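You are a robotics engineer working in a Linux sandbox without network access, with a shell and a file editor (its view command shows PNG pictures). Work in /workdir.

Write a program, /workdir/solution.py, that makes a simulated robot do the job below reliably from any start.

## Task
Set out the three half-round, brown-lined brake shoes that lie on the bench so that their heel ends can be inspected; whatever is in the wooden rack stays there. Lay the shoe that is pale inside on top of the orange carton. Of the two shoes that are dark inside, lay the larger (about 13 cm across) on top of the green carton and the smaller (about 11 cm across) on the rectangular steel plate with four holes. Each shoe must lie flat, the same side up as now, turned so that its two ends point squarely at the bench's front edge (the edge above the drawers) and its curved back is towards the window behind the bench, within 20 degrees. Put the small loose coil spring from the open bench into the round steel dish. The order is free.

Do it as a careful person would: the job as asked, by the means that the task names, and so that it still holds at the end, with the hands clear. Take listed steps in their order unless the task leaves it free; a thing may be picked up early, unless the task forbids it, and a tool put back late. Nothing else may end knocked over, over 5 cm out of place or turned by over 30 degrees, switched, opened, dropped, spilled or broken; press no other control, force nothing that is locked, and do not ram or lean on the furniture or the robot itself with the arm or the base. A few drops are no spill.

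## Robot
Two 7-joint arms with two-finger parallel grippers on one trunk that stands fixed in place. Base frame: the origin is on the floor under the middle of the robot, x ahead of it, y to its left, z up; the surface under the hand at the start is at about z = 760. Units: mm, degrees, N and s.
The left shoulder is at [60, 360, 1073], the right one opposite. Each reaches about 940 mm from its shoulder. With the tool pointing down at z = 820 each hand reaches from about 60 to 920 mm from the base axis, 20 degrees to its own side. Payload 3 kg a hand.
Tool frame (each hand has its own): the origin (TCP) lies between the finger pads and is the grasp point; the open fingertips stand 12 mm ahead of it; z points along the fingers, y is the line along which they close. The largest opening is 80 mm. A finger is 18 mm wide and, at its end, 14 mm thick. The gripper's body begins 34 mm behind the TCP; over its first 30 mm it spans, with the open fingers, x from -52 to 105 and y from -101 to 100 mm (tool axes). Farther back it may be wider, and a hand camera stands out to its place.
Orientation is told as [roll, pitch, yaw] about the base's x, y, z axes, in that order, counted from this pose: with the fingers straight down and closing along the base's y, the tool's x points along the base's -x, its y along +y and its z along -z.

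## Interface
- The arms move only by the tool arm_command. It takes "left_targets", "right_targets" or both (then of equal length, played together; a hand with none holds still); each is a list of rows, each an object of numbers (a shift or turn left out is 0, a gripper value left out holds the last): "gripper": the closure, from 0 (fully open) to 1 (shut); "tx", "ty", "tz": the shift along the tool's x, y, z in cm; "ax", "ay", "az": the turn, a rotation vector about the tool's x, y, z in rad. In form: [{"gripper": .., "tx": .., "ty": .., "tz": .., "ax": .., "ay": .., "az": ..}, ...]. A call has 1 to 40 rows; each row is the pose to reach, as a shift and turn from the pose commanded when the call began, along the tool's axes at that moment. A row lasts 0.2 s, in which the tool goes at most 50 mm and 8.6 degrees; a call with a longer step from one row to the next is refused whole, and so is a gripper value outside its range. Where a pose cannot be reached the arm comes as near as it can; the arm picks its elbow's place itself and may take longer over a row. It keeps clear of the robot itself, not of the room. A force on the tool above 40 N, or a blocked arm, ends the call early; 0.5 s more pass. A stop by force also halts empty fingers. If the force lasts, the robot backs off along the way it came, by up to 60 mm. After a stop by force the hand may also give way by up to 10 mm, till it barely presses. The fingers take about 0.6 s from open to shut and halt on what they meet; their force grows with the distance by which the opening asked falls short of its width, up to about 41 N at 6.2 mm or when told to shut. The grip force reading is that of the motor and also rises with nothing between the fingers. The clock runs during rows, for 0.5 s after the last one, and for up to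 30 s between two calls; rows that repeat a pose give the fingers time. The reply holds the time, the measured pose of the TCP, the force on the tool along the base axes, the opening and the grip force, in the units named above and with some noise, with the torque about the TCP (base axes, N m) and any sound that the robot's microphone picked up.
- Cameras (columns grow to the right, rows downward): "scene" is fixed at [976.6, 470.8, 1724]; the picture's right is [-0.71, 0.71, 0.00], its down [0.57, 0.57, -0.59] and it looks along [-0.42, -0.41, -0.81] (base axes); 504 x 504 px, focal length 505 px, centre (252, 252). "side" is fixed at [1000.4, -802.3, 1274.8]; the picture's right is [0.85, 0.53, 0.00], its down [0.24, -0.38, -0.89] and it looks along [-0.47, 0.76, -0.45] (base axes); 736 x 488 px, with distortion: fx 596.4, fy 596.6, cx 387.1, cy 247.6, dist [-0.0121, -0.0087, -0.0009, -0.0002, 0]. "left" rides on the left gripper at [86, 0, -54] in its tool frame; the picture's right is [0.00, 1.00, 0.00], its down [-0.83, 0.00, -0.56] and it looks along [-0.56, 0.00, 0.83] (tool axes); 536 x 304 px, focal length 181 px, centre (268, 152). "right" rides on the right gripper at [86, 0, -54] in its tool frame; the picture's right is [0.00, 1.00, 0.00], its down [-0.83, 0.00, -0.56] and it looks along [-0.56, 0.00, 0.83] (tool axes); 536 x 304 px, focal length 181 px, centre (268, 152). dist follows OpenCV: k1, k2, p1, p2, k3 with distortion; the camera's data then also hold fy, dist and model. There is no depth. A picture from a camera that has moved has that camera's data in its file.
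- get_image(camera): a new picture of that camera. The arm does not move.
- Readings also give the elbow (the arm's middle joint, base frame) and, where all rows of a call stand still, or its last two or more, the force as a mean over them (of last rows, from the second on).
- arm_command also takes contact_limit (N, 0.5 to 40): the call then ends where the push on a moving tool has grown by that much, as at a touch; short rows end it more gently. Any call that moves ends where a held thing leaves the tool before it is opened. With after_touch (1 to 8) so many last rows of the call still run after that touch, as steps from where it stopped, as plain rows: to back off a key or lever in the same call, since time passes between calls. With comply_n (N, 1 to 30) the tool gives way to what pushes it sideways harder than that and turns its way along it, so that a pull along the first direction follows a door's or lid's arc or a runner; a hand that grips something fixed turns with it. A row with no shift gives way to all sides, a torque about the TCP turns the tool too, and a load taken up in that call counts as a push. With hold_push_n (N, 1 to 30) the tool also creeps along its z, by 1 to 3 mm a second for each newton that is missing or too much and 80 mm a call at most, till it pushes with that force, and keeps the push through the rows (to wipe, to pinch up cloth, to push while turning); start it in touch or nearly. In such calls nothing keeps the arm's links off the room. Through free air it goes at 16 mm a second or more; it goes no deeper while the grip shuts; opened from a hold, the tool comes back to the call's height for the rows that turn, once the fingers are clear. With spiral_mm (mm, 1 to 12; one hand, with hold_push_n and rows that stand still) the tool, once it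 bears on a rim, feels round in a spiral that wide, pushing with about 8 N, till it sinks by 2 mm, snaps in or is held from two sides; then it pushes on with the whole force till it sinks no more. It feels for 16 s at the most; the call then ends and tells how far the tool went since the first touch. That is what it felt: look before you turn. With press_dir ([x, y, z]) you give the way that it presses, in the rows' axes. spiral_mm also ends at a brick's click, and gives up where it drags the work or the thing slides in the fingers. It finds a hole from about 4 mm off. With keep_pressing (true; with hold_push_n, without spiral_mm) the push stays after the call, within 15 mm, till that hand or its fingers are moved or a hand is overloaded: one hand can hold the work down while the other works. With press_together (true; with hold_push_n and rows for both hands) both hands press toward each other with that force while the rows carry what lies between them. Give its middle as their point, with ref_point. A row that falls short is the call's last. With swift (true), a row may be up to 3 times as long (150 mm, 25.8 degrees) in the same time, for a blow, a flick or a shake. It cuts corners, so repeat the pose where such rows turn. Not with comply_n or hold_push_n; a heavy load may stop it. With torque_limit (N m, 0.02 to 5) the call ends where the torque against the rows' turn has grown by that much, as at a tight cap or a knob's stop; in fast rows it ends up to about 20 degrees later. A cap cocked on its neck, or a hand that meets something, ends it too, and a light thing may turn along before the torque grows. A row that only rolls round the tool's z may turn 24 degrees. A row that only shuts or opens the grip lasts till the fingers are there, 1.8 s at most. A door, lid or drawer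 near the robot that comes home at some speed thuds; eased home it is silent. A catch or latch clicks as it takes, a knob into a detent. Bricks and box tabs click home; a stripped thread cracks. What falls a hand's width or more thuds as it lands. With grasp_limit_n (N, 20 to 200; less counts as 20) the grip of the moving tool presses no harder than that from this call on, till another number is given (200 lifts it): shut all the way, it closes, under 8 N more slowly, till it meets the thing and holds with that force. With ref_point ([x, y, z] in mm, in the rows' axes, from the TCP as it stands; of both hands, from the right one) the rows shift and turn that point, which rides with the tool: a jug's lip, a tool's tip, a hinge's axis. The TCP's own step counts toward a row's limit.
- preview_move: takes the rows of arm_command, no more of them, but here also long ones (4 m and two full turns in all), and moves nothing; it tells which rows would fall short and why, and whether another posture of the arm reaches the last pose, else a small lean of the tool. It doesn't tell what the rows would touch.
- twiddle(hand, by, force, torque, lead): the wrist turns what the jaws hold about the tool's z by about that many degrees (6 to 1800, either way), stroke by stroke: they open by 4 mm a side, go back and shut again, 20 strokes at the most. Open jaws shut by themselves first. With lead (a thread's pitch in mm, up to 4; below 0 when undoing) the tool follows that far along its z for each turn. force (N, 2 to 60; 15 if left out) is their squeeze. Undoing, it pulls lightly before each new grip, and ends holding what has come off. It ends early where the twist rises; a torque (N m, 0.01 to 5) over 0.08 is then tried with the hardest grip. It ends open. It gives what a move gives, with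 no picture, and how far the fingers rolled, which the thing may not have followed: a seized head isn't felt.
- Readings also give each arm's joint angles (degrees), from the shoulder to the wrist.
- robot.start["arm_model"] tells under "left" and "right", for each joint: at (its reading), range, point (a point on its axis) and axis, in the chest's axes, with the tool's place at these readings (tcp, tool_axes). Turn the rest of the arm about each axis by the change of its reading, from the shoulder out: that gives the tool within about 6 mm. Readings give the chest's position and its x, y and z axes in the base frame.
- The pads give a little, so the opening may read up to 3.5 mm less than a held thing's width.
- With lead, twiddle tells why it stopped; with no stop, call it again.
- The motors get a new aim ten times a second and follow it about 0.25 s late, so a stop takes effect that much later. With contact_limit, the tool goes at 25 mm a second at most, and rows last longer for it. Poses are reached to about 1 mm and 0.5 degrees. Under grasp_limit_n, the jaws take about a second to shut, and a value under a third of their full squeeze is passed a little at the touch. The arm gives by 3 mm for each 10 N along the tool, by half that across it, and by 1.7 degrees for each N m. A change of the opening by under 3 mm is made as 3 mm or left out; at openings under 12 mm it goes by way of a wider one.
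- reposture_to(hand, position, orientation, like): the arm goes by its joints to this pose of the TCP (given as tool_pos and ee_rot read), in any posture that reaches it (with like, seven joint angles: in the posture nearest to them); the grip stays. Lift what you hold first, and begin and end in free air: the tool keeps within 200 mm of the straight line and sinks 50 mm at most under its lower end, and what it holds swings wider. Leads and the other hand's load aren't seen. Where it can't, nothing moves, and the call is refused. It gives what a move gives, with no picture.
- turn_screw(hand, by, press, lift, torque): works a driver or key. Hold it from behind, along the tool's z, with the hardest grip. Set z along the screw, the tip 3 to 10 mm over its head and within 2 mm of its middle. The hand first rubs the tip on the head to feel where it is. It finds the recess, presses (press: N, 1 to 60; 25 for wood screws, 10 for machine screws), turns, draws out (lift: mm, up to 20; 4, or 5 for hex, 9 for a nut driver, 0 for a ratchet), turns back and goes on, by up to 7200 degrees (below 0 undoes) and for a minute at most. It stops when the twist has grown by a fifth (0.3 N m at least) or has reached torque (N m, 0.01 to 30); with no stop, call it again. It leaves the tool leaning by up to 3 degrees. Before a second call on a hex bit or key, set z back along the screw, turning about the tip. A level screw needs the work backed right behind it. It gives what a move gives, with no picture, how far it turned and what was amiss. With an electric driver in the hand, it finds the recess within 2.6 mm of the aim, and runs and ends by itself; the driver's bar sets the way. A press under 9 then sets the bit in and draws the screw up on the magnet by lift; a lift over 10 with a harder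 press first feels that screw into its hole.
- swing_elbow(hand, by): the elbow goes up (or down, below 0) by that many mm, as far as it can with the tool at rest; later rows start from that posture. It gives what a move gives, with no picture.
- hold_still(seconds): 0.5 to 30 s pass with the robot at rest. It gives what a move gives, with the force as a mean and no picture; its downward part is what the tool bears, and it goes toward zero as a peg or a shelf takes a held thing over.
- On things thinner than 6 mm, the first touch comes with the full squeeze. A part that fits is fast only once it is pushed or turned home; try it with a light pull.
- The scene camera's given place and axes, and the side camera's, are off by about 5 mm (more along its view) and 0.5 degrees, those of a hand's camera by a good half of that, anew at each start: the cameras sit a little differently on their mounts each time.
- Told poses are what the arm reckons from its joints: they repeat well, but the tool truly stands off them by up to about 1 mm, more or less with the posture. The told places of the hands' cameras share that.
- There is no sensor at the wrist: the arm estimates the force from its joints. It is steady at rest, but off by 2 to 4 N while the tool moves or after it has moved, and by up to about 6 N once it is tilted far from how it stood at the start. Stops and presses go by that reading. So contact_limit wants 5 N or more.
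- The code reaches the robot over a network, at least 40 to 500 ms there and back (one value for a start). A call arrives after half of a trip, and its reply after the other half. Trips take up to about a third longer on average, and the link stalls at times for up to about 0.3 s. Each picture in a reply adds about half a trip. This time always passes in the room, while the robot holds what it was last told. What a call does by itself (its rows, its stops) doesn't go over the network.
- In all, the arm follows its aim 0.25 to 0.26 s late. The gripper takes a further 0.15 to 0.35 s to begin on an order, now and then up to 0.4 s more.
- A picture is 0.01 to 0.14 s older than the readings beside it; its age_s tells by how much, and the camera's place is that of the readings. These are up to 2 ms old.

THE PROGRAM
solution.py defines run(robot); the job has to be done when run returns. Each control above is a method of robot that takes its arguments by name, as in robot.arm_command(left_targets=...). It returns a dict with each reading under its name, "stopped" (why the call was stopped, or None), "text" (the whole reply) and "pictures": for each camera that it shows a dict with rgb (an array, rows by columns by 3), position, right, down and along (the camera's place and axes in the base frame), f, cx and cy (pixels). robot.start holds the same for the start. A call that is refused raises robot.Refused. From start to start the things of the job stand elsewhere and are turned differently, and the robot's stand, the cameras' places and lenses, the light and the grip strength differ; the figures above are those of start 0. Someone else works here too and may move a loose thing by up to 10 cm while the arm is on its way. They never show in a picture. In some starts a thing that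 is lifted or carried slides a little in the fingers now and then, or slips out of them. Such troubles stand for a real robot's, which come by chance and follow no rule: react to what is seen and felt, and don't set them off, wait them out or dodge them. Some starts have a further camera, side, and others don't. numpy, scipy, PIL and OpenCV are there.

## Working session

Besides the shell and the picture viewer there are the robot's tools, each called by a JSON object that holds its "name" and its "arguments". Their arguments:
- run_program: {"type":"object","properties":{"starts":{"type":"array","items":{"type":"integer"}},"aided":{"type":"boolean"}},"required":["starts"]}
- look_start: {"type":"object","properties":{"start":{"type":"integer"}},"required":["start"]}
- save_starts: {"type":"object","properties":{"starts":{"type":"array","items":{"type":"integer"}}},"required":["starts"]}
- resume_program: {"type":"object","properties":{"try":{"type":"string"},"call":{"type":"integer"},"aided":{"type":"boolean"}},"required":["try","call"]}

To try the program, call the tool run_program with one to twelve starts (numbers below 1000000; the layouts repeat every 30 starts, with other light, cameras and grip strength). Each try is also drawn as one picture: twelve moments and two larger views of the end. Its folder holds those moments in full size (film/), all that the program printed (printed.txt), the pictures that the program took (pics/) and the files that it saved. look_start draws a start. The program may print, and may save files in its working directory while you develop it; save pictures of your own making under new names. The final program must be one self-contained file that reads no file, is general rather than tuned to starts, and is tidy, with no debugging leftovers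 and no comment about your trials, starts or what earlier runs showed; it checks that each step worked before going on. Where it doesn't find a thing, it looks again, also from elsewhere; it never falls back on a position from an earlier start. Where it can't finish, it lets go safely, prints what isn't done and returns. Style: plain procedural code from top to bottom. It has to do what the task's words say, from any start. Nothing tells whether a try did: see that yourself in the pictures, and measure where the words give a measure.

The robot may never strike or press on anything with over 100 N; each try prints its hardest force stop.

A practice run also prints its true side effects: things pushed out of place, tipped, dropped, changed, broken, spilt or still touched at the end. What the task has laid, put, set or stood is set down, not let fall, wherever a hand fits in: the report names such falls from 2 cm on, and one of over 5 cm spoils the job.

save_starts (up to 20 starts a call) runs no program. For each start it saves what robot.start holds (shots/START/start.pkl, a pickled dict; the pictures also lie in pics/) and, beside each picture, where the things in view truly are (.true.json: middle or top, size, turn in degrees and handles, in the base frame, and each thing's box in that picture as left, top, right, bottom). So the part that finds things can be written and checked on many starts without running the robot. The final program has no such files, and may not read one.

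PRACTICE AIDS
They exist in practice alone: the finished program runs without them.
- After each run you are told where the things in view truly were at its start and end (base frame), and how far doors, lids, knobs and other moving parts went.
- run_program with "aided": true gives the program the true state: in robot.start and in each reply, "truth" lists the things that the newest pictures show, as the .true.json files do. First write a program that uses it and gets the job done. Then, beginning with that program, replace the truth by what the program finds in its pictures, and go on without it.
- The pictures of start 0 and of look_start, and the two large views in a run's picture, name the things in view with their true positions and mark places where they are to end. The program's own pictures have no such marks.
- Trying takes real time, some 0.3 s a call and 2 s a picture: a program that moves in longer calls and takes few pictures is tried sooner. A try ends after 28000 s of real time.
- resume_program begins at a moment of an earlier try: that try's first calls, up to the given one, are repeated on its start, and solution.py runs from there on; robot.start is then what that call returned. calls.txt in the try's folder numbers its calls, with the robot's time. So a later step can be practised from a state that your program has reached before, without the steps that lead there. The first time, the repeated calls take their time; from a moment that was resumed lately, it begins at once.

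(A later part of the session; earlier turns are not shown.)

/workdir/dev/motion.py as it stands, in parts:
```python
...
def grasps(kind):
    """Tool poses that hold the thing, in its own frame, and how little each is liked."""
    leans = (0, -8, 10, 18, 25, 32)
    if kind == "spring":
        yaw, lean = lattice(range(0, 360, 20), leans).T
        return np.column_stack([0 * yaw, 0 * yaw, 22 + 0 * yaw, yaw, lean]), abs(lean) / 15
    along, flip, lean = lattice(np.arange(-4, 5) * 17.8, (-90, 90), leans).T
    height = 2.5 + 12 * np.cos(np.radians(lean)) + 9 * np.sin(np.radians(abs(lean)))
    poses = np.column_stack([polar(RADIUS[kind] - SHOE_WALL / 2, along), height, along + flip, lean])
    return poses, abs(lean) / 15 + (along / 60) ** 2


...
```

```bash
cd /workdir/runs; grep -v -E "^  (look|hover|up|check|over) " 004_start5/log.txt | cut -c1-210; grep -E "CHANGED|LOST|PLAN|result" 004_start0/log.txt 004_start3/log.txt | cut -c5-200
```

```text
PLAN spring 1.0 left [ 0.  0. 22.  0.  0.] [731. 163. 763.  20.] True
  down t 89.1 err [ 0.1 -0.2  0.5 -0.3 -0. ] gap 44.1 0.0 F [0.5, 2.3, -0.2] q [  2  61  36  79 -40  53  31] 
  shut t 90.7 err [0.1 0.2 0.1 0.1 0.2] gap 20.4 24.7 F [-1.4, 1.3, 0.6] q [  2  61  36  79 -40  53  32] 
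  inhand shut [ 0.   0.2 22.1  0.1  0.2] tilt 0 [760.0, 794.0]
  lift t 92.1 err [-0.7  0.2 -0.4  0.1  0.2] gap 20.4 24.7 F [0.8, 0.4, -1.9] q [  1  58  37  80 -38  55  32] 
  inhand lift [ 0.2  0.3 21.6  0.1  0.2] tilt 0 [785.0, 819.0]
  carry t 94.7 err [-0.2 -0.1  0.3 -0.2 -0.3] gap 20.4 25.2 F [-1.0, 1.0, 0.6] q [-10  48  33  90 -31  52  53] 
  inhand carry [ 0.1  0.9 22.3 -0.2 -0.3] tilt 0 [823.0, 857.0]
  inhand over [-0.3 -0.3 21.8  0.4 -0.1] tilt 0 [788.0, 822.0]
  set t 98.6 err [ 0.2  0.3  0.7 -0.1 -0.1] gap 20.4 24.6 F [0.3, -0.5, 2.3] q [ -9  54  31  88 -34  48  55] stopped in row 9 (left hand): the force on the tool changed by as much as was asked; the commanded po
  inhand set [ 0.3  0.2 21.7 -0.1 -0.1] tilt 0 [764.0, 798.0]
  result [0. 0. 1. 0.]
PLAN large dark shoe 0.4 right [ 39.4 -28.2  14.5  54.4   0. ] [ 742. -531.  850.    0.] True
  down t 117.8 err [-0.3  0.1 -0.4  0.  -0. ] gap 44.1 0.0 F [-1.0, -0.9, 2.0] q [  12   40   19  112  -23   32 -167] 
  shut t 119.4 err [-0.5 -0.4 -0.2  0.   0.1] gap 21.6 24.8 F [0.3, 0.6, 1.3] q [  12   40   19  112  -23   32 -167] 
  CHANGED shut large dark shoe [604.8 -84.8 760.  159. ] -> [608.4 -83.2 760.  162. ] tilt 0 t 119.4
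  inhand shut [ 41.2 -27.   14.3  51.4   0.1] tilt 0 [760.0, 785.0]
  lift t 120.9 err [-0.2 -0.   0.7 -0.  -0.4] gap 21.6 25.1 F [-0.2, 0.9, -0.2] q [  10   36   21  113  -22   35 -168] 
  inhand lift [ 42.  -27.2  15.2  51.4  -0.4] tilt 1 [785.0, 812.0]
  carry t 126.7 err [ 1.4  0.2 -1.   0.1 -0.2] gap 21.6 25.4 F [-0.7, 1.5, 0.2] q [ -7  46 -12  72  10  62 -75] 
  inhand carry [ 41.5 -26.5  15.5  51.5  -0.2] tilt 1 [908.0, 934.0]
  inhand over [ 41.  -26.7  14.1  51.4  -0.3] tilt 1 [875.0, 901.0]
  set t 131.4 err [ 0.6 -0.8 -0.4  0.   0.2] gap 21.9 25.0 F [-1.0, 1.2, 4.0] q [ -8  51 -11  73  10  57 -75] stopped in row 11 (right hand): the force on the tool changed by as much as was asked; the commanded
  inhand set [ 41.6 -27.5  14.1  51.4   0.2] tilt 0 [850.0, 875.0]
  result [-3.  -3.7  0.   3. ]
PLAN pale shoe 0.8 right [ 28.9  38.9  14.5 -36.6   0. ] [ 480. -485.  830.    0.] True
  down t 145.7 err [ 0.1 -0.5 -0.6 -0.1 -0.1] gap 43.8 0.2 F [-0.5, -0.2, 1.5] q [51 63  2 63 -2 54 -2] 
  shut t 147.5 err [0.4 0.2 0.1 0.4 0.4] gap 21.9 25.2 F [-1.3, 0.8, 2.8] q [51 64  2 62 -2 55 -2] 
  inhand shut [ 29.8  39.4  14.6 -34.2   0.4] tilt 0 [760.0, 785.0]
  lift t 148.9 err [-0.1 -0.6 -0.2 -0.2  0.2] gap 21.9 24.8 F [-0.4, 0.0, -0.4] q [51 61  2 64 -2 56 -1] 
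  inhand lift [ 29.2  39.9  14.3 -33.8   0.2] tilt 0 [785.0, 810.0]
  carry t 155.0 err [ 0.7 -0.6 -3.6  0.2  0.1] gap 21.9 24.6 F [0.4, 0.6, 0.1] q [ 17   2 -28 145   2  33  24] 
  inhand carry [ 29.3  39.2  14.9 -34.4   0.1] tilt 0 [886.0, 912.0]
  inhand over [ 29.1  39.6  15.1 -33.7  -0.1] tilt 0 [854.0, 880.0]
  set t 159.2 err [ 0.3 -0.   0.1  0.   0.2] gap 21.9 25.0 F [0.6, 1.4, 1.6] q [ 19  12 -28 145  14  25  16] stopped in row 11 (right hand): the force on the tool changed by as much as was asked; the commanded 
  inhand set [ 29.2  38.8  14.6 -33.6   0.2] tilt 0 [830.0, 855.0]
  result [-2.   1.7  0.  -3. ]
PLAN small dark shoe 5.0 left [  12.2  -36.    17.4 -161.2   32. ] [896.8 257.  768.    0. ] True
  down t 175.9 err [-0.1  1.1 -1.4  0.   0.1] gap 44.1 0.1 F [-0.6, 0.9, -0.1] q [-44  38  31 122  15  41  51] 
  shut t 177.6 err [ 0.1 -0.5  0.4  0.  -0.1] gap 21.0 25.5 F [0.3, 1.5, 0.6] q [-44  38  31 122  16  40  51] 
  CHANGED shut small dark shoe [ 617.2  397.8  760.  -119. ] -> [ 617.2  387.2  760.  -132. ] tilt 0 t 177.6
  inhand shut [ 12.4 -39.   17.8 211.8  31.9] tilt 0 [760.0, 786.0]
  lift t 179.2 err [-0.1  0.  -0.2  0.  -0.1] gap 21.0 24.9 F [1.0, 0.0, -2.8] q [-45  34  32 123  17  43  51] 
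  inhand lift [ 12.2 -39.4  17.2 211.8  31.9] tilt 0 [785.0, 810.0]
  carry t 187.1 err [-0.1 -0.4  0.1  0.2 -0.2] gap 21.0 25.0 F [0.2, 2.6, -2.7] q [  -8   73   39   53  -72   46 -118] 
  inhand carry [  12.5  -38.7   18.5 -148.    31.8] tilt 1 [827.0, 853.0]
  inhand over [  13.4  -39.3   18.4 -147.5   32.3] tilt 1 [792.0, 818.0]
  set t 191.3 err [ 0.5 -0.1  0.3  0.1  0. ] gap 21.0 24.8 F [2.5, 1.3, -0.5] q [  -6   80   36   46  -73   42 -118] stopped in row 11 (left hand): the force on the tool changed by as much as was asked; the com
  inhand set [  12.3  -39.5   17.7 -148.1   32. ] tilt 0 [768.0, 794.0]
  result [  9.7   5.1   0.  -13. ]
start0/log.txt:PLAN spring 1.0 left [  0.   0.  22. 180.   0.] [720. 290. 763.  40.] True
start0/log.txt:  CHANGED hover spring [663.  74. 760. 171.] -> [628. 118. 760. 170.] tilt 0 t 105.1
start0/log.txt:PLAN spring 0.6 left [ 0.  0. 22. 20.  0.] [720. 290. 763.  20.] True
start0/log.txt:  result [ 0.  0.  1. -1.]
start0/log.txt:PLAN large dark shoe 0.0 right [48.5  0.  14.5 90.   0. ] [ 619. -413.  850.    0.] True
start0/log.txt:  result [-1.  0.  0.  0.]
start0/log.txt:PLAN pale shoe 0.1 right [ 46.2  14.8  14.5 -72.2   0. ] [ 445. -219.  830.    0.] True
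start0/log.txt:  result [-1.  -0.6  0.   1. ]
start0/log.txt:PLAN small dark shoe 9.5 left [ 12.2  36.   16.7 161.2  18. ] [881.8 167.  768.    0. ] True
start0/log.txt:  CHANGED shut small dark shoe [510.6 459.3 760.   21. ] -> [516.  458.2 760.   28. ] tilt 0 t 229.1
start0/log.txt:  result [ 7.3 -2.8  0.   8. ]
start3/log.txt:PLAN spring 0.6 left [ 0.  0. 22. 40.  0.] [820. 290. 763.   0.] True
start3/log.txt:  result [0. 0. 1. 1.]
start3/log.txt:PLAN large dark shoe 0.1 right [ 46.2  14.8  14.5 -72.2   0. ] [ 649. -239.  850.    0.] True
start3/log.txt:  result [ 1.1 -5.3  0.   4. ]
start3/log.txt:PLAN pale shoe 0.0 right [ 48.5   0.   14.5 -90.    0. ] [ 544. -432.  830.    0.] True
start3/log.txt:  result [-1.  0.  0.  0.]
start3/log.txt:PLAN small dark shoe 0.0 left [ 38.    0.   14.5 -90.    0. ] [745.8 125.  768.    0. ] True
start3/log.txt:  result [-2.  0.  0.  0.]
```

View /workdir/runs/004_start5/film.png

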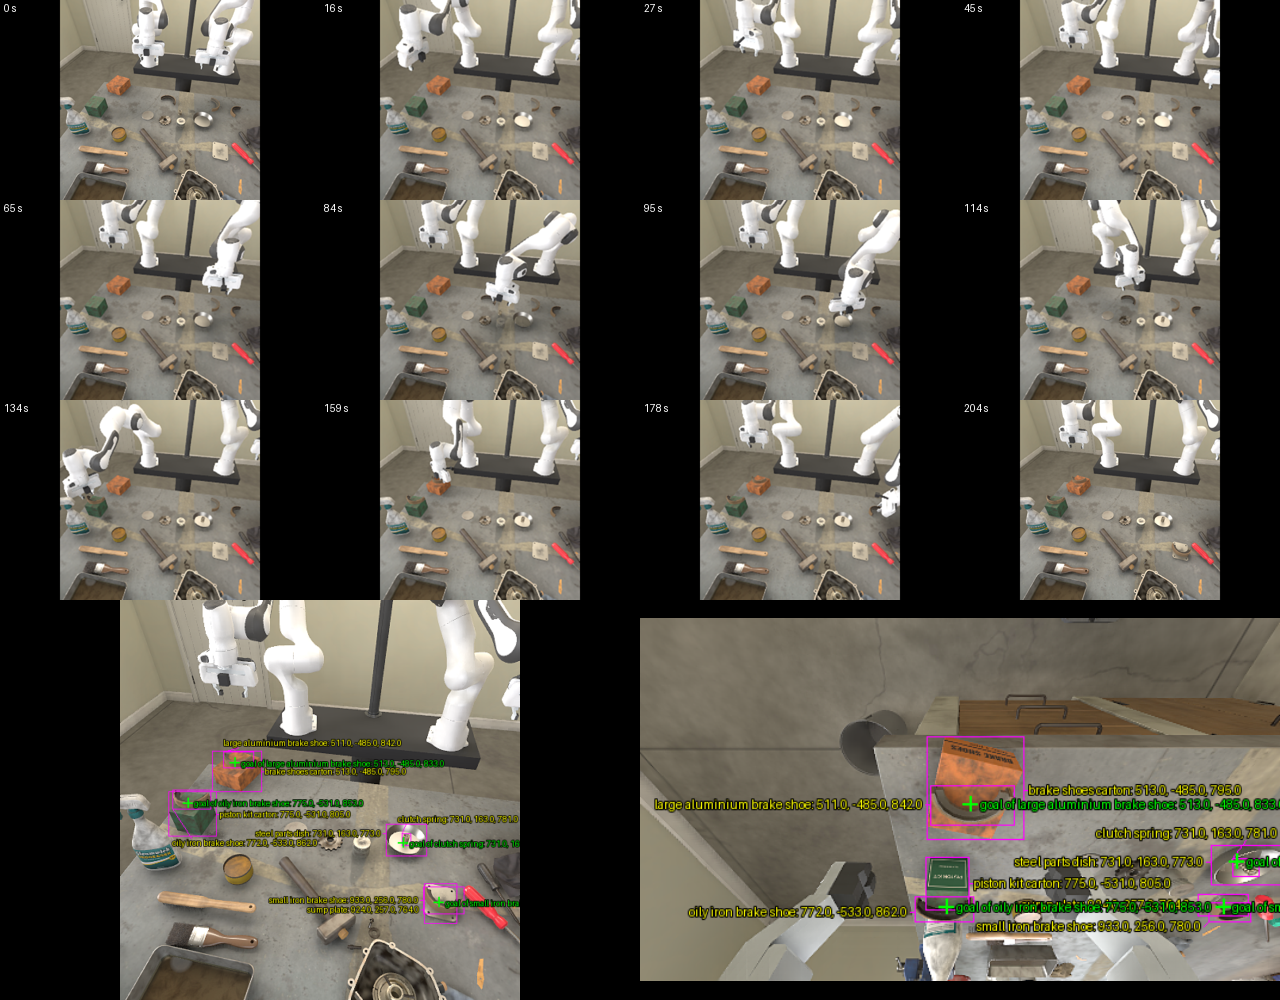

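```bash
cd /workdir/dev; sed -i 's/lattice(np.arange(-4, 5) \* 17.8, (-90, 90), leans)/lattice((-62, -53, -36, -18, 0, 18, 36, 53, 62), (-90, 90), leans)/' motion.py; cat motion.py aided.py > ../solution.py
```

```text
(no output)
```

{"name": "run_program", "arguments": {"starts": [1,2,4,6,7,8,9,10,11], "aided": true}}

```text
start 1: the program ran to its end; ended at 196 s after 152 calls; force stops 0; side effects: none; picture: runs/005_start1/film.png
truly, at the start (base frame, mm): large aluminium brake shoe middle [459.0, 61.0, 772.0], turned 4.0 degrees; brake shoes carton middle [440.0, -382.0, 795.0], turned -12.0 degrees; oily iron brake shoe middle [448.0, -138.0, 772.0], turned -154.0 degrees; piston kit carton middle [609.0, -365.0, 805.0], turned -175.0 degrees; small iron brake shoe middle [465.0, 280.0, 772.0], turned 50.0 degrees; sump plate middle [804.0, 171.0, 764.0], turned 69.0 degrees; clutch spring middle [345.0, 115.0, 777.0], turned -5.0 degrees; steel parts dish middle [629.0, 162.0, 773.0], turned -100.0 degrees; thrust plate middle [600.0, -240.0, 763.0], turned -90.0 degrees; short black screwdriver middle [719.0, 364.0, 771.0], turned 21.0 degrees; drive sprocket middle [620.0, -120.0, 764.0], turned -90.0 degrees; dark oily rag middle [636.0, 447.0, 770.0], its own corners [[599.0, 493.0, 769.0], [611.0, 404.0, 760.0], [721.0, 394.0, 760.0], [701.0, 488.0, 760.0]], 56% lying open; piston middle [640.0, -20.0, 782.0], turned -90.0 degrees; long red screwdriver middle [865.0, 402.0, 770.0], turned 41.0 degrees; gasket crumb middle [745.0, 398.0, 760.0], turned -90.0 degrees; carton flap middle [778.0, 512.0, 784.0], turned to -0.0 degrees (shut 0.0, open 150.0)
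truly, at the end (base frame, mm): large aluminium brake shoe middle [438.0, -381.0, 842.0], turned -92.0 degrees; brake shoes carton middle [440.0, -382.0, 795.0], turned -12.0 degrees; oily iron brake shoe middle [609.0, -366.0, 862.0], turned -85.0 degrees; piston kit carton middle [609.0, -365.0, 805.0], turned -175.0 degrees; small iron brake shoe middle [802.0, 171.0, 780.0], turned -87.0 degrees; sump plate middle [804.0, 171.0, 764.0], turned 69.0 degrees; clutch spring middle [473.0, 109.0, 770.0], turned 24.0 degrees; steel parts dish middle [629.0, 162.0, 773.0], turned -100.0 degrees; dark oily rag middle [636.0, 447.0, 770.0], its own corners [[599.0, 493.0, 769.0], [611.0, 404.0, 760.0], [721.0, 394.0, 760.0], [701.0, 488.0, 760.0]], 56% lying open; alternator pulley middle [297.0, 816.0, 878.0], turned to -0.0 degrees (shut 0.0, open 360.0); alternator middle [308.0, 820.0, 812.0], turned -68.0 degrees; short black screwdriver middle [719.0, 364.0, 771.0], turned 21.0 degrees; crumpled oily paper middle [682.0, 639.0, 769.0], its own corners [[659.0, 661.0, 783.0], [660.0, 620.0, 769.0], [702.0, 616.0, 762.0], [702.0, 663.0, 760.0]], 59% lying open; degreaser spray bottle trigger middle [812.0, -635.0, 985.0], turned to -0.0 degrees (shut 0.0, open 20.0); thrust plate middle [600.0, -240.0, 763.0], turned -90.0 degrees; motorcycle battery middle [623.0, 799.0, 814.0], turned -29.0 degrees
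truly, parts that move: carton flap turns from 0 (shut) to 150 (open) degrees: -0 at the start, -0 to -0 on the way, -0 at the end; alternator pulley turns from 0 (shut) to 360 (open) degrees: -0 at the start, -0 to -0 on the way, -0 at the end; degreaser spray bottle trigger turns from 0 (shut) to 20 (open) degrees: -0 at the start, -0 to -0 on the way, -0 at the end

start 2: the program ran to its end; ended at 251 s after 159 calls; force stops 0; side effects: none; picture: runs/005_start2/film.png
truly, at the start (base frame, mm): large aluminium brake shoe middle [404.0, 97.0, 772.0], turned 151.0 degrees; brake shoes carton middle [385.0, -322.0, 795.0], turned -75.0 degrees; oily iron brake shoe middle [456.0, -125.0, 772.0], turned -103.0 degrees; piston kit carton middle [601.0, -384.0, 805.0], turned 46.0 degrees; small iron brake shoe middle [434.0, 257.0, 772.0], turned 50.0 degrees; sump plate middle [791.0, 148.0, 764.0], turned -10.0 degrees; clutch spring middle [397.0, 3.0, 777.0], turned -76.0 degrees; steel parts dish middle [601.0, 170.0, 773.0], turned 7.0 degrees; thrust plate middle [600.0, -240.0, 763.0], turned -90.0 degrees; short black screwdriver middle [719.0, 364.0, 771.0], turned 21.0 degrees; grease tin middle [790.0, -360.0, 780.0], turned -90.0 degrees; drive sprocket middle [620.0, -120.0, 764.0], turned -90.0 degrees; dark oily rag middle [636.0, 447.0, 770.0], its own corners [[599.0, 493.0, 769.0], [611.0, 404.0, 760.0], [721.0, 395.0, 760.0], [701.0, 488.0, 760.0]], 56% lying open; long red screwdriver middle [865.0, 402.0, 770.0], turned 41.0 degrees; gasket crumb middle [745.0, 398.0, 760.0], turned -90.0 degrees; piston middle [640.0, -20.0, 782.0], turned -90.0 degrees
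truly, at the end (base frame, mm): large aluminium brake shoe middle [384.0, -322.0, 842.0], turned -90.0 degrees; brake shoes carton middle [385.0, -322.0, 795.0], turned -75.0 degrees; oily iron brake shoe middle [601.0, -385.0, 862.0], turned -89.0 degrees; piston kit carton middle [601.0, -384.0, 805.0], turned 46.0 degrees; small iron brake shoe middle [783.0, 146.0, 780.0], turned -81.0 degrees; sump plate middle [791.0, 148.0, 764.0], turned -10.0 degrees; clutch spring middle [619.0, 146.0, 781.0], turned -21.0 degrees; steel parts dish middle [619.0, 146.0, 773.0], turned -14.0 degrees; dark oily rag middle [636.0, 447.0, 770.0], its own corners [[599.0, 493.0, 769.0], [611.0, 404.0, 760.0], [721.0, 395.0, 760.0], [701.0, 488.0, 760.0]], 56% lying open; alternator pulley middle [297.0, 816.0, 878.0], turned to -0.0 degrees (shut 0.0, open 360.0); alternator middle [308.0, 820.0, 812.0], turned -68.0 degrees; short black screwdriver middle [719.0, 364.0, 771.0], turned 21.0 degrees; crumpled oily paper middle [682.0, 639.0, 769.0], its own corners [[659.0, 662.0, 783.0], [659.0, 620.0, 769.0], [702.0, 616.0, 762.0], [702.0, 663.0, 760.0]], 59% lying open; degreaser spray bottle trigger middle [813.0, -634.0, 985.0], turned to -0.0 degrees (shut 0.0, open 20.0); thrust plate middle [600.0, -240.0, 763.0], turned -90.0 degrees; motorcycle battery middle [623.0, 799.0, 814.0], turned -29.0 degrees
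truly, parts that move: alternator pulley turns from 0 (shut) to 360 (open) degrees: -0 at the start, -0 to -0 on the way, -0 at the end; degreaser spray bottle trigger turns from 0 (shut) to 20 (open) degrees: -0 at the start, -0 to -0 on the way, -0 at the end; carton flap turns from 0 (shut) to 150 (open) degrees: -0 at the start, -0 to -0 on the way, -0 at the end

start 4: the program ran to its end; ended at 197 s after 145 calls; force stops 0; side effects: none; picture: runs/005_start4/film.png
truly, at the start (base frame, mm): large aluminium brake shoe middle [589.0, 234.0, 772.0], turned -25.0 degrees; brake shoes carton middle [563.0, -442.0, 795.0], turned -55.0 degrees; oily iron brake shoe middle [585.0, -53.0, 772.0], turned 86.0 degrees; piston kit carton middle [769.0, -469.0, 805.0], turned 99.0 degrees; small iron brake shoe middle [572.0, 383.0, 772.0], turned -68.0 degrees; sump plate middle [754.0, 158.0, 764.0], turned -23.0 degrees; clutch spring middle [473.0, 262.0, 777.0], turned 165.0 degrees; steel parts dish middle [770.0, 290.0, 773.0], turned -90.0 degrees; thrust plate middle [750.0, -190.0, 763.0], turned -90.0 degrees; drive sprocket middle [770.0, -70.0, 764.0], turned -90.0 degrees; piston middle [790.0, 30.0, 782.0], turned -90.0 degrees; short black screwdriver middle [869.0, 414.0, 771.0], turned 21.0 degrees; dark oily rag middle [786.0, 497.0, 770.0], its own corners [[749.0, 543.0, 769.0], [761.0, 454.0, 760.0], [871.0, 445.0, 760.0], [851.0, 538.0, 760.0]], 56% lying open; grease tin middle [940.0, -310.0, 780.0], turned -90.0 degrees
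truly, at the end (base frame, mm): large aluminium brake shoe middle [561.0, -442.0, 842.0], turned -94.0 degrees; brake shoes carton middle [563.0, -442.0, 795.0], turned -55.0 degrees; oily iron brake shoe middle [769.0, -469.0, 862.0], turned -90.0 degrees; piston kit carton middle [769.0, -469.0, 805.0], turned 99.0 degrees; small iron brake shoe middle [752.0, 158.0, 780.0], turned -90.0 degrees; sump plate middle [754.0, 158.0, 764.0], turned -23.0 degrees; clutch spring middle [770.0, 291.0, 781.0], turned 18.0 degrees; steel parts dish middle [770.0, 290.0, 773.0], turned -90.0 degrees; alternator pulley middle [447.0, 866.0, 878.0], turned to -0.0 degrees (shut 0.0, open 360.0); alternator middle [458.0, 870.0, 812.0], turned -68.0 degrees
truly, parts that move: alternator pulley turns from 0 (shut) to 360 (open) degrees: -0 at the start, -0 to -0 on the way, -0 at the end; degreaser spray bottle trigger turns from 0 (shut) to 20 (open) degrees: -0 at the start, -0 to -0 on the way, -0 at the end; carton flap turns from 0 (shut) to 150 (open) degrees: -0 at the start, -0 to -0 on the way, -0 at the end; right cupboard door turns from 0 (shut) to 100 (open) degrees: 0 at the start, 0 to 0 on the way, 0 at the end

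start 6: the program ran to its end; ended at 334 s after 227 calls; force stops 1, the hardest at 40 N; side effects: none; picture: runs/005_start6/film.png
truly, at the start (base frame, mm): large aluminium brake shoe middle [458.0, 177.0, 772.0], turned 103.0 degrees; brake shoes carton middle [634.0, -334.0, 795.0], turned 95.0 degrees; oily iron brake shoe middle [475.0, 31.0, 772.0], turned -1.0 degrees; piston kit carton middle [572.0, -529.0, 805.0], turned -56.0 degrees; small iron brake shoe middle [490.0, 343.0, 772.0], turned 85.0 degrees; sump plate middle [705.0, 134.0, 764.0], turned -173.0 degrees; clutch spring middle [504.0, 443.0, 777.0], turned 124.0 degrees; steel parts dish middle [889.0, 216.0, 773.0], turned -3.0 degrees; thrust plate middle [650.0, -190.0, 763.0], turned -90.0 degrees; drive sprocket middle [670.0, -70.0, 764.0], turned -90.0 degrees; piston middle [690.0, 30.0, 782.0], turned -90.0 degrees; short black screwdriver middle [769.0, 414.0, 771.0], turned 21.0 degrees; dark oily rag middle [686.0, 497.0, 770.0], its own corners [[649.0, 543.0, 769.0], [662.0, 454.0, 760.0], [771.0, 444.0, 760.0], [751.0, 538.0, 760.0]], 56% lying open; grease tin middle [840.0, -310.0, 780.0], turned -90.0 degrees; gasket crumb middle [795.0, 448.0, 760.0], turned -90.0 degrees; long red screwdriver middle [915.0, 452.0, 770.0], turned 41.0 degrees
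truly, at the end (base frame, mm): large aluminium brake shoe middle [634.0, -334.0, 842.0], turned -90.0 degrees; brake shoes carton middle [634.0, -334.0, 795.0], turned 95.0 degrees; oily iron brake shoe middle [571.0, -529.0, 862.0], turned -90.0 degrees; piston kit carton middle [572.0, -529.0, 805.0], turned -56.0 degrees; small iron brake shoe middle [582.0, 211.0, 772.0], turned -47.0 degrees; sump plate middle [705.0, 134.0, 764.0], turned -173.0 degrees; clutch spring middle [629.0, 392.0, 770.0], turned -75.0 degrees; steel parts dish middle [889.0, 216.0, 773.0], turned -3.0 degrees; dark oily rag middle [686.0, 497.0, 770.0], its own corners [[649.0, 543.0, 769.0], [662.0, 454.0, 760.0], [771.0, 444.0, 760.0], [751.0, 538.0, 760.0]], 56% lying open; alternator pulley middle [347.0, 866.0, 878.0], turned to -0.0 degrees (shut 0.0, open 360.0); alternator middle [358.0, 870.0, 812.0], turned -68.0 degrees; short black screwdriver middle [769.0, 414.0, 771.0], turned 21.0 degrees
truly, parts that move: degreaser spray bottle trigger turns from 0 (shut) to 20 (open) degrees: -0 at the start, -0 to -0 on the way, -0 at the end; carton flap turns from 0 (shut) to 150 (open) degrees: -0 at the start, -0 to -0 on the way, -0 at the end; alternator pulley turns from 0 (shut) to 360 (open) degrees: -0 at the start, -0 to -0 on the way, -0 at the end

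start 7: the program ran to its end; ended at 216 s after 153 calls; force stops 0; side effects: none; picture: runs/005_start7/film.png
truly, at the start (base frame, mm): large aluminium brake shoe middle [626.0, 209.0, 772.0], turned -141.0 degrees; brake shoes carton middle [533.0, -376.0, 795.0], turned 148.0 degrees; oily iron brake shoe middle [608.0, 66.0, 772.0], turned -50.0 degrees; piston kit carton middle [818.0, -320.0, 805.0], turned 95.0 degrees; small iron brake shoe middle [591.0, 434.0, 772.0], turned 110.0 degrees; sump plate middle [814.0, 184.0, 764.0], turned 31.0 degrees; clutch spring middle [471.0, 375.0, 777.0], turned -9.0 degrees; steel parts dish middle [779.0, 335.0, 773.0], turned 85.0 degrees; thrust plate middle [750.0, -140.0, 763.0], turned -90.0 degrees; drive sprocket middle [770.0, -20.0, 764.0], turned -90.0 degrees; piston middle [790.0, 80.0, 782.0], turned -90.0 degrees
truly, at the end (base frame, mm): large aluminium brake shoe middle [505.0, -199.0, 787.0], turned -51.0 degrees; brake shoes carton middle [533.0, -376.0, 795.0], turned 148.0 degrees; oily iron brake shoe middle [817.0, -321.0, 862.0], turned -90.0 degrees; piston kit carton middle [818.0, -320.0, 805.0], turned 95.0 degrees; small iron brake shoe middle [813.0, 184.0, 780.0], turned -90.0 degrees; sump plate middle [814.0, 184.0, 764.0], turned 31.0 degrees; clutch spring middle [779.0, 335.0, 781.0], turned 19.0 degrees; steel parts dish middle [779.0, 335.0, 773.0], turned 85.0 degrees
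truly, parts that move: degreaser spray bottle trigger turns from 0 (shut) to 20 (open) degrees: -0 at the start, -0 to -0 on the way, -0 at the end; carton flap turns from 0 (shut) to 150 (open) degrees: -0 at the start, -0 to -0 on the way, -0 at the end

start 8: the program ran to its end; ended at 241 s after 145 calls; force stops 0; side effects: none; picture: runs/005_start8/film.png
truly, at the start (base frame, mm): large aluminium brake shoe middle [611.0, 215.0, 772.0], turned 17.0 degrees; brake shoes carton middle [640.0, -217.0, 795.0], turned 84.0 degrees; oily iron brake shoe middle [598.0, -40.0, 772.0], turned 173.0 degrees; piston kit carton middle [780.0, -522.0, 805.0], turned -138.0 degrees; small iron brake shoe middle [559.0, 328.0, 772.0], turned -43.0 degrees; sump plate middle [862.0, 170.0, 764.0], turned 1.0 degrees; clutch spring middle [704.0, -3.0, 777.0], turned 10.0 degrees; steel parts dish middle [770.0, 290.0, 773.0], turned -90.0 degrees; thrust plate middle [750.0, -190.0, 763.0], turned -90.0 degrees; drive sprocket middle [770.0, -70.0, 764.0], turned -90.0 degrees; short black screwdriver middle [869.0, 414.0, 771.0], turned 21.0 degrees; piston middle [790.0, 30.0, 782.0], turned -90.0 degrees; dark oily rag middle [786.0, 497.0, 770.0], its own corners [[749.0, 543.0, 769.0], [762.0, 454.0, 760.0], [871.0, 444.0, 760.0], [851.0, 538.0, 760.0]], 56% lying open
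truly, at the end (base frame, mm): large aluminium brake shoe middle [640.0, -219.0, 842.0], turned -87.0 degrees; brake shoes carton middle [640.0, -217.0, 795.0], turned 84.0 degrees; oily iron brake shoe middle [777.0, -523.0, 862.0], turned -87.0 degrees; piston kit carton middle [780.0, -522.0, 805.0], turned -138.0 degrees; small iron brake shoe middle [864.0, 170.0, 780.0], turned -96.0 degrees; sump plate middle [862.0, 170.0, 764.0], turned 1.0 degrees; clutch spring middle [770.0, 291.0, 781.0], turned 0.0 degrees; steel parts dish middle [770.0, 290.0, 773.0], turned -90.0 degrees; alternator pulley middle [447.0, 866.0, 878.0], turned to -0.0 degrees (shut 0.0, open 360.0); alternator middle [458.0, 870.0, 812.0], turned -68.0 degrees
truly, parts that move: alternator pulley turns from 0 (shut) to 360 (open) degrees: -0 at the start, -0 to -0 on the way, -0 at the end; degreaser spray bottle trigger turns from 0 (shut) to 20 (open) degrees: -0 at the start, -0 to -0 on the way, -0 at the end; carton flap turns from 0 (shut) to 150 (open) degrees: -0 at the start, -0 to -0 on the way, -0 at the end

start 9: the program ran to its end; ended at 276 s after 171 calls; force stops 0; side effects: none; picture: runs/005_start9/film.png
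truly, at the start (base frame, mm): large aluminium brake shoe middle [609.0, 182.0, 772.0], turned -11.0 degrees; brake shoes carton middle [589.0, -368.0, 795.0], turned -70.0 degrees; oily iron brake shoe middle [607.0, -96.0, 772.0], turned 59.0 degrees; piston kit carton middle [819.0, -402.0, 805.0], turned 61.0 degrees; small iron brake shoe middle [580.0, 416.0, 772.0], turned 98.0 degrees; sump plate middle [568.0, 78.0, 764.0], turned -176.0 degrees; clutch spring middle [857.0, 198.0, 777.0], turned -95.0 degrees; steel parts dish middle [764.0, 96.0, 773.0], turned -10.0 degrees; short black screwdriver middle [869.0, 364.0, 771.0], turned 21.0 degrees; thrust plate middle [750.0, -240.0, 763.0], turned -90.0 degrees; dark oily rag middle [786.0, 447.0, 770.0], its own corners [[749.0, 493.0, 769.0], [761.0, 404.0, 760.0], [871.0, 394.0, 760.0], [851.0, 488.0, 760.0]], 56% lying open; drive sprocket middle [770.0, -120.0, 764.0], turned -90.0 degrees; long red screwdriver middle [1015.0, 402.0, 770.0], turned 41.0 degrees; piston middle [790.0, -20.0, 782.0], turned -90.0 degrees
truly, at the end (base frame, mm): large aluminium brake shoe middle [589.0, -370.0, 842.0], turned -89.0 degrees; brake shoes carton middle [589.0, -368.0, 795.0], turned -70.0 degrees; oily iron brake shoe middle [819.0, -403.0, 862.0], turned -87.0 degrees; piston kit carton middle [819.0, -402.0, 805.0], turned 61.0 degrees; small iron brake shoe middle [566.0, 76.0, 780.0], turned -90.0 degrees; sump plate middle [568.0, 78.0, 764.0], turned -176.0 degrees; clutch spring middle [764.0, 95.0, 781.0], turned -79.0 degrees; steel parts dish middle [764.0, 96.0, 773.0], turned -10.0 degrees; alternator pulley middle [447.0, 816.0, 878.0], turned to -0.0 degrees (shut 0.0, open 360.0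); alternator middle [458.0, 820.0, 812.0], turned -68.0 degrees
truly, parts that move: alternator pulley turns from 0 (shut) to 360 (open) degrees: -0 at the start, -0 to -0 on the way, -0 at the end; degreaser spray bottle trigger turns from 0 (shut) to 20 (open) degrees: -0 at the start, -0 to -0 on the way, -0 at the end; carton flap turns from 0 (shut) to 150 (open) degrees: -0 at the start, -0 to -0 on the way, -0 at the end

start 10: the program ran to its end; ended at 224 s after 145 calls; force stops 0; side effects: none; picture: runs/005_start10/film.png
truly, at the start (base frame, mm): large aluminium brake shoe middle [637.0, 231.0, 772.0], turned 89.0 degrees; brake shoes carton middle [605.0, -429.0, 795.0], turned 93.0 degrees; oily iron brake shoe middle [657.0, -19.0, 772.0], turned 172.0 degrees; piston kit carton middle [816.0, -543.0, 805.0], turned 112.0 degrees; small iron brake shoe middle [623.0, 364.0, 772.0], turned 118.0 degrees; sump plate middle [809.0, 147.0, 764.0], turned 2.0 degrees; clutch spring middle [787.0, 46.0, 777.0], turned 94.0 degrees; steel parts dish middle [820.0, 290.0, 773.0], turned -90.0 degrees; thrust plate middle [800.0, -190.0, 763.0], turned -90.0 degrees; piston middle [840.0, 30.0, 782.0], turned -90.0 degrees; short black screwdriver middle [919.0, 414.0, 771.0], turned 21.0 degrees; dark oily rag middle [836.0, 497.0, 770.0], its own corners [[799.0, 543.0, 769.0], [812.0, 454.0, 760.0], [921.0, 444.0, 760.0], [901.0, 538.0, 760.0]], 56% lying open; drive sprocket middle [820.0, -70.0, 764.0], turned -90.0 degrees
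truly, at the end (base frame, mm): large aluminium brake shoe middle [605.0, -431.0, 842.0], turned -85.0 degrees; brake shoes carton middle [605.0, -429.0, 795.0], turned 93.0 degrees; oily iron brake shoe middle [814.0, -543.0, 862.0], turned -93.0 degrees; piston kit carton middle [816.0, -543.0, 805.0], turned 112.0 degrees; small iron brake shoe middle [806.0, 145.0, 780.0], turned -93.0 degrees; sump plate middle [809.0, 147.0, 764.0], turned 2.0 degrees; clutch spring middle [821.0, 290.0, 781.0], turned 58.0 degrees; steel parts dish middle [820.0, 290.0, 773.0], turned -90.0 degrees
truly, parts that move: alternator pulley turns from 0 (shut) to 360 (open) degrees: -0 at the start, -0 to -0 on the way, -0 at the end; degreaser spray bottle trigger turns from 0 (shut) to 20 (open) degrees: -0 at the start, -0 to -0 on the way, -0 at the end; carton flap turns from 0 (shut) to 150 (open) degrees: -0 at the start, -0 to -0 on the way, -0 at the end; top drawer slides from 0 (shut) to 340 (open) mm: 0 at the start, 0 to 0 on the way, 0 at the end; right cupboard door turns from 0 (shut) to 100 (open) degrees: 0 at the start, 0 to 0 on the way, 0 at the end

start 11: the program ran to its end; ended at 198 s after 149 calls; force stops 0; side effects: none; picture: runs/005_start11/film.png
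truly, at the start (base frame, mm): large aluminium brake shoe middle [553.0, 146.0, 772.0], turned 60.0 degrees; brake shoes carton middle [550.0, -212.0, 795.0], turned 171.0 degrees; oily iron brake shoe middle [581.0, -63.0, 772.0], turned -35.0 degrees; piston kit carton middle [600.0, -438.0, 805.0], turned 79.0 degrees; small iron brake shoe middle [600.0, 454.0, 772.0], turned -35.0 degrees; sump plate middle [671.0, 138.0, 764.0], turned 85.0 degrees; clutch spring middle [565.0, 266.0, 777.0], turned -22.0 degrees; steel parts dish middle [770.0, 290.0, 773.0], turned -90.0 degrees; thrust plate middle [750.0, -190.0, 763.0], turned -90.0 degrees; drive sprocket middle [770.0, -70.0, 764.0], turned -90.0 degrees; piston middle [790.0, 30.0, 782.0], turned -90.0 degrees; grease tin middle [940.0, -310.0, 780.0], turned -90.0 degrees
truly, at the end (base frame, mm): large aluminium brake shoe middle [548.0, -210.0, 842.0], turned -90.0 degrees; brake shoes carton middle [550.0, -212.0, 795.0], turned 171.0 degrees; oily iron brake shoe middle [597.0, -439.0, 862.0], turned -86.0 degrees; piston kit carton middle [600.0, -438.0, 805.0], turned 79.0 degrees; small iron brake shoe middle [669.0, 138.0, 780.0], turned -90.0 degrees; sump plate middle [671.0, 138.0, 764.0], turned 85.0 degrees; clutch spring middle [770.0, 290.0, 781.0], turned 40.0 degrees; steel parts dish middle [770.0, 290.0, 773.0], turned -90.0 degrees
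truly, parts that move: degreaser spray bottle trigger turns from 0 (shut) to 20 (open) degrees: -0 at the start, -0 to -0 on the way, -0 at the end; carton flap turns from 0 (shut) to 150 (open) degrees: -0 at the start, -0 to -0 on the way, -0 at the end; right cupboard door turns from 0 (shut) to 100 (open) degrees: 0 at the start, 0 to 0 on the way, 0 at the end
```

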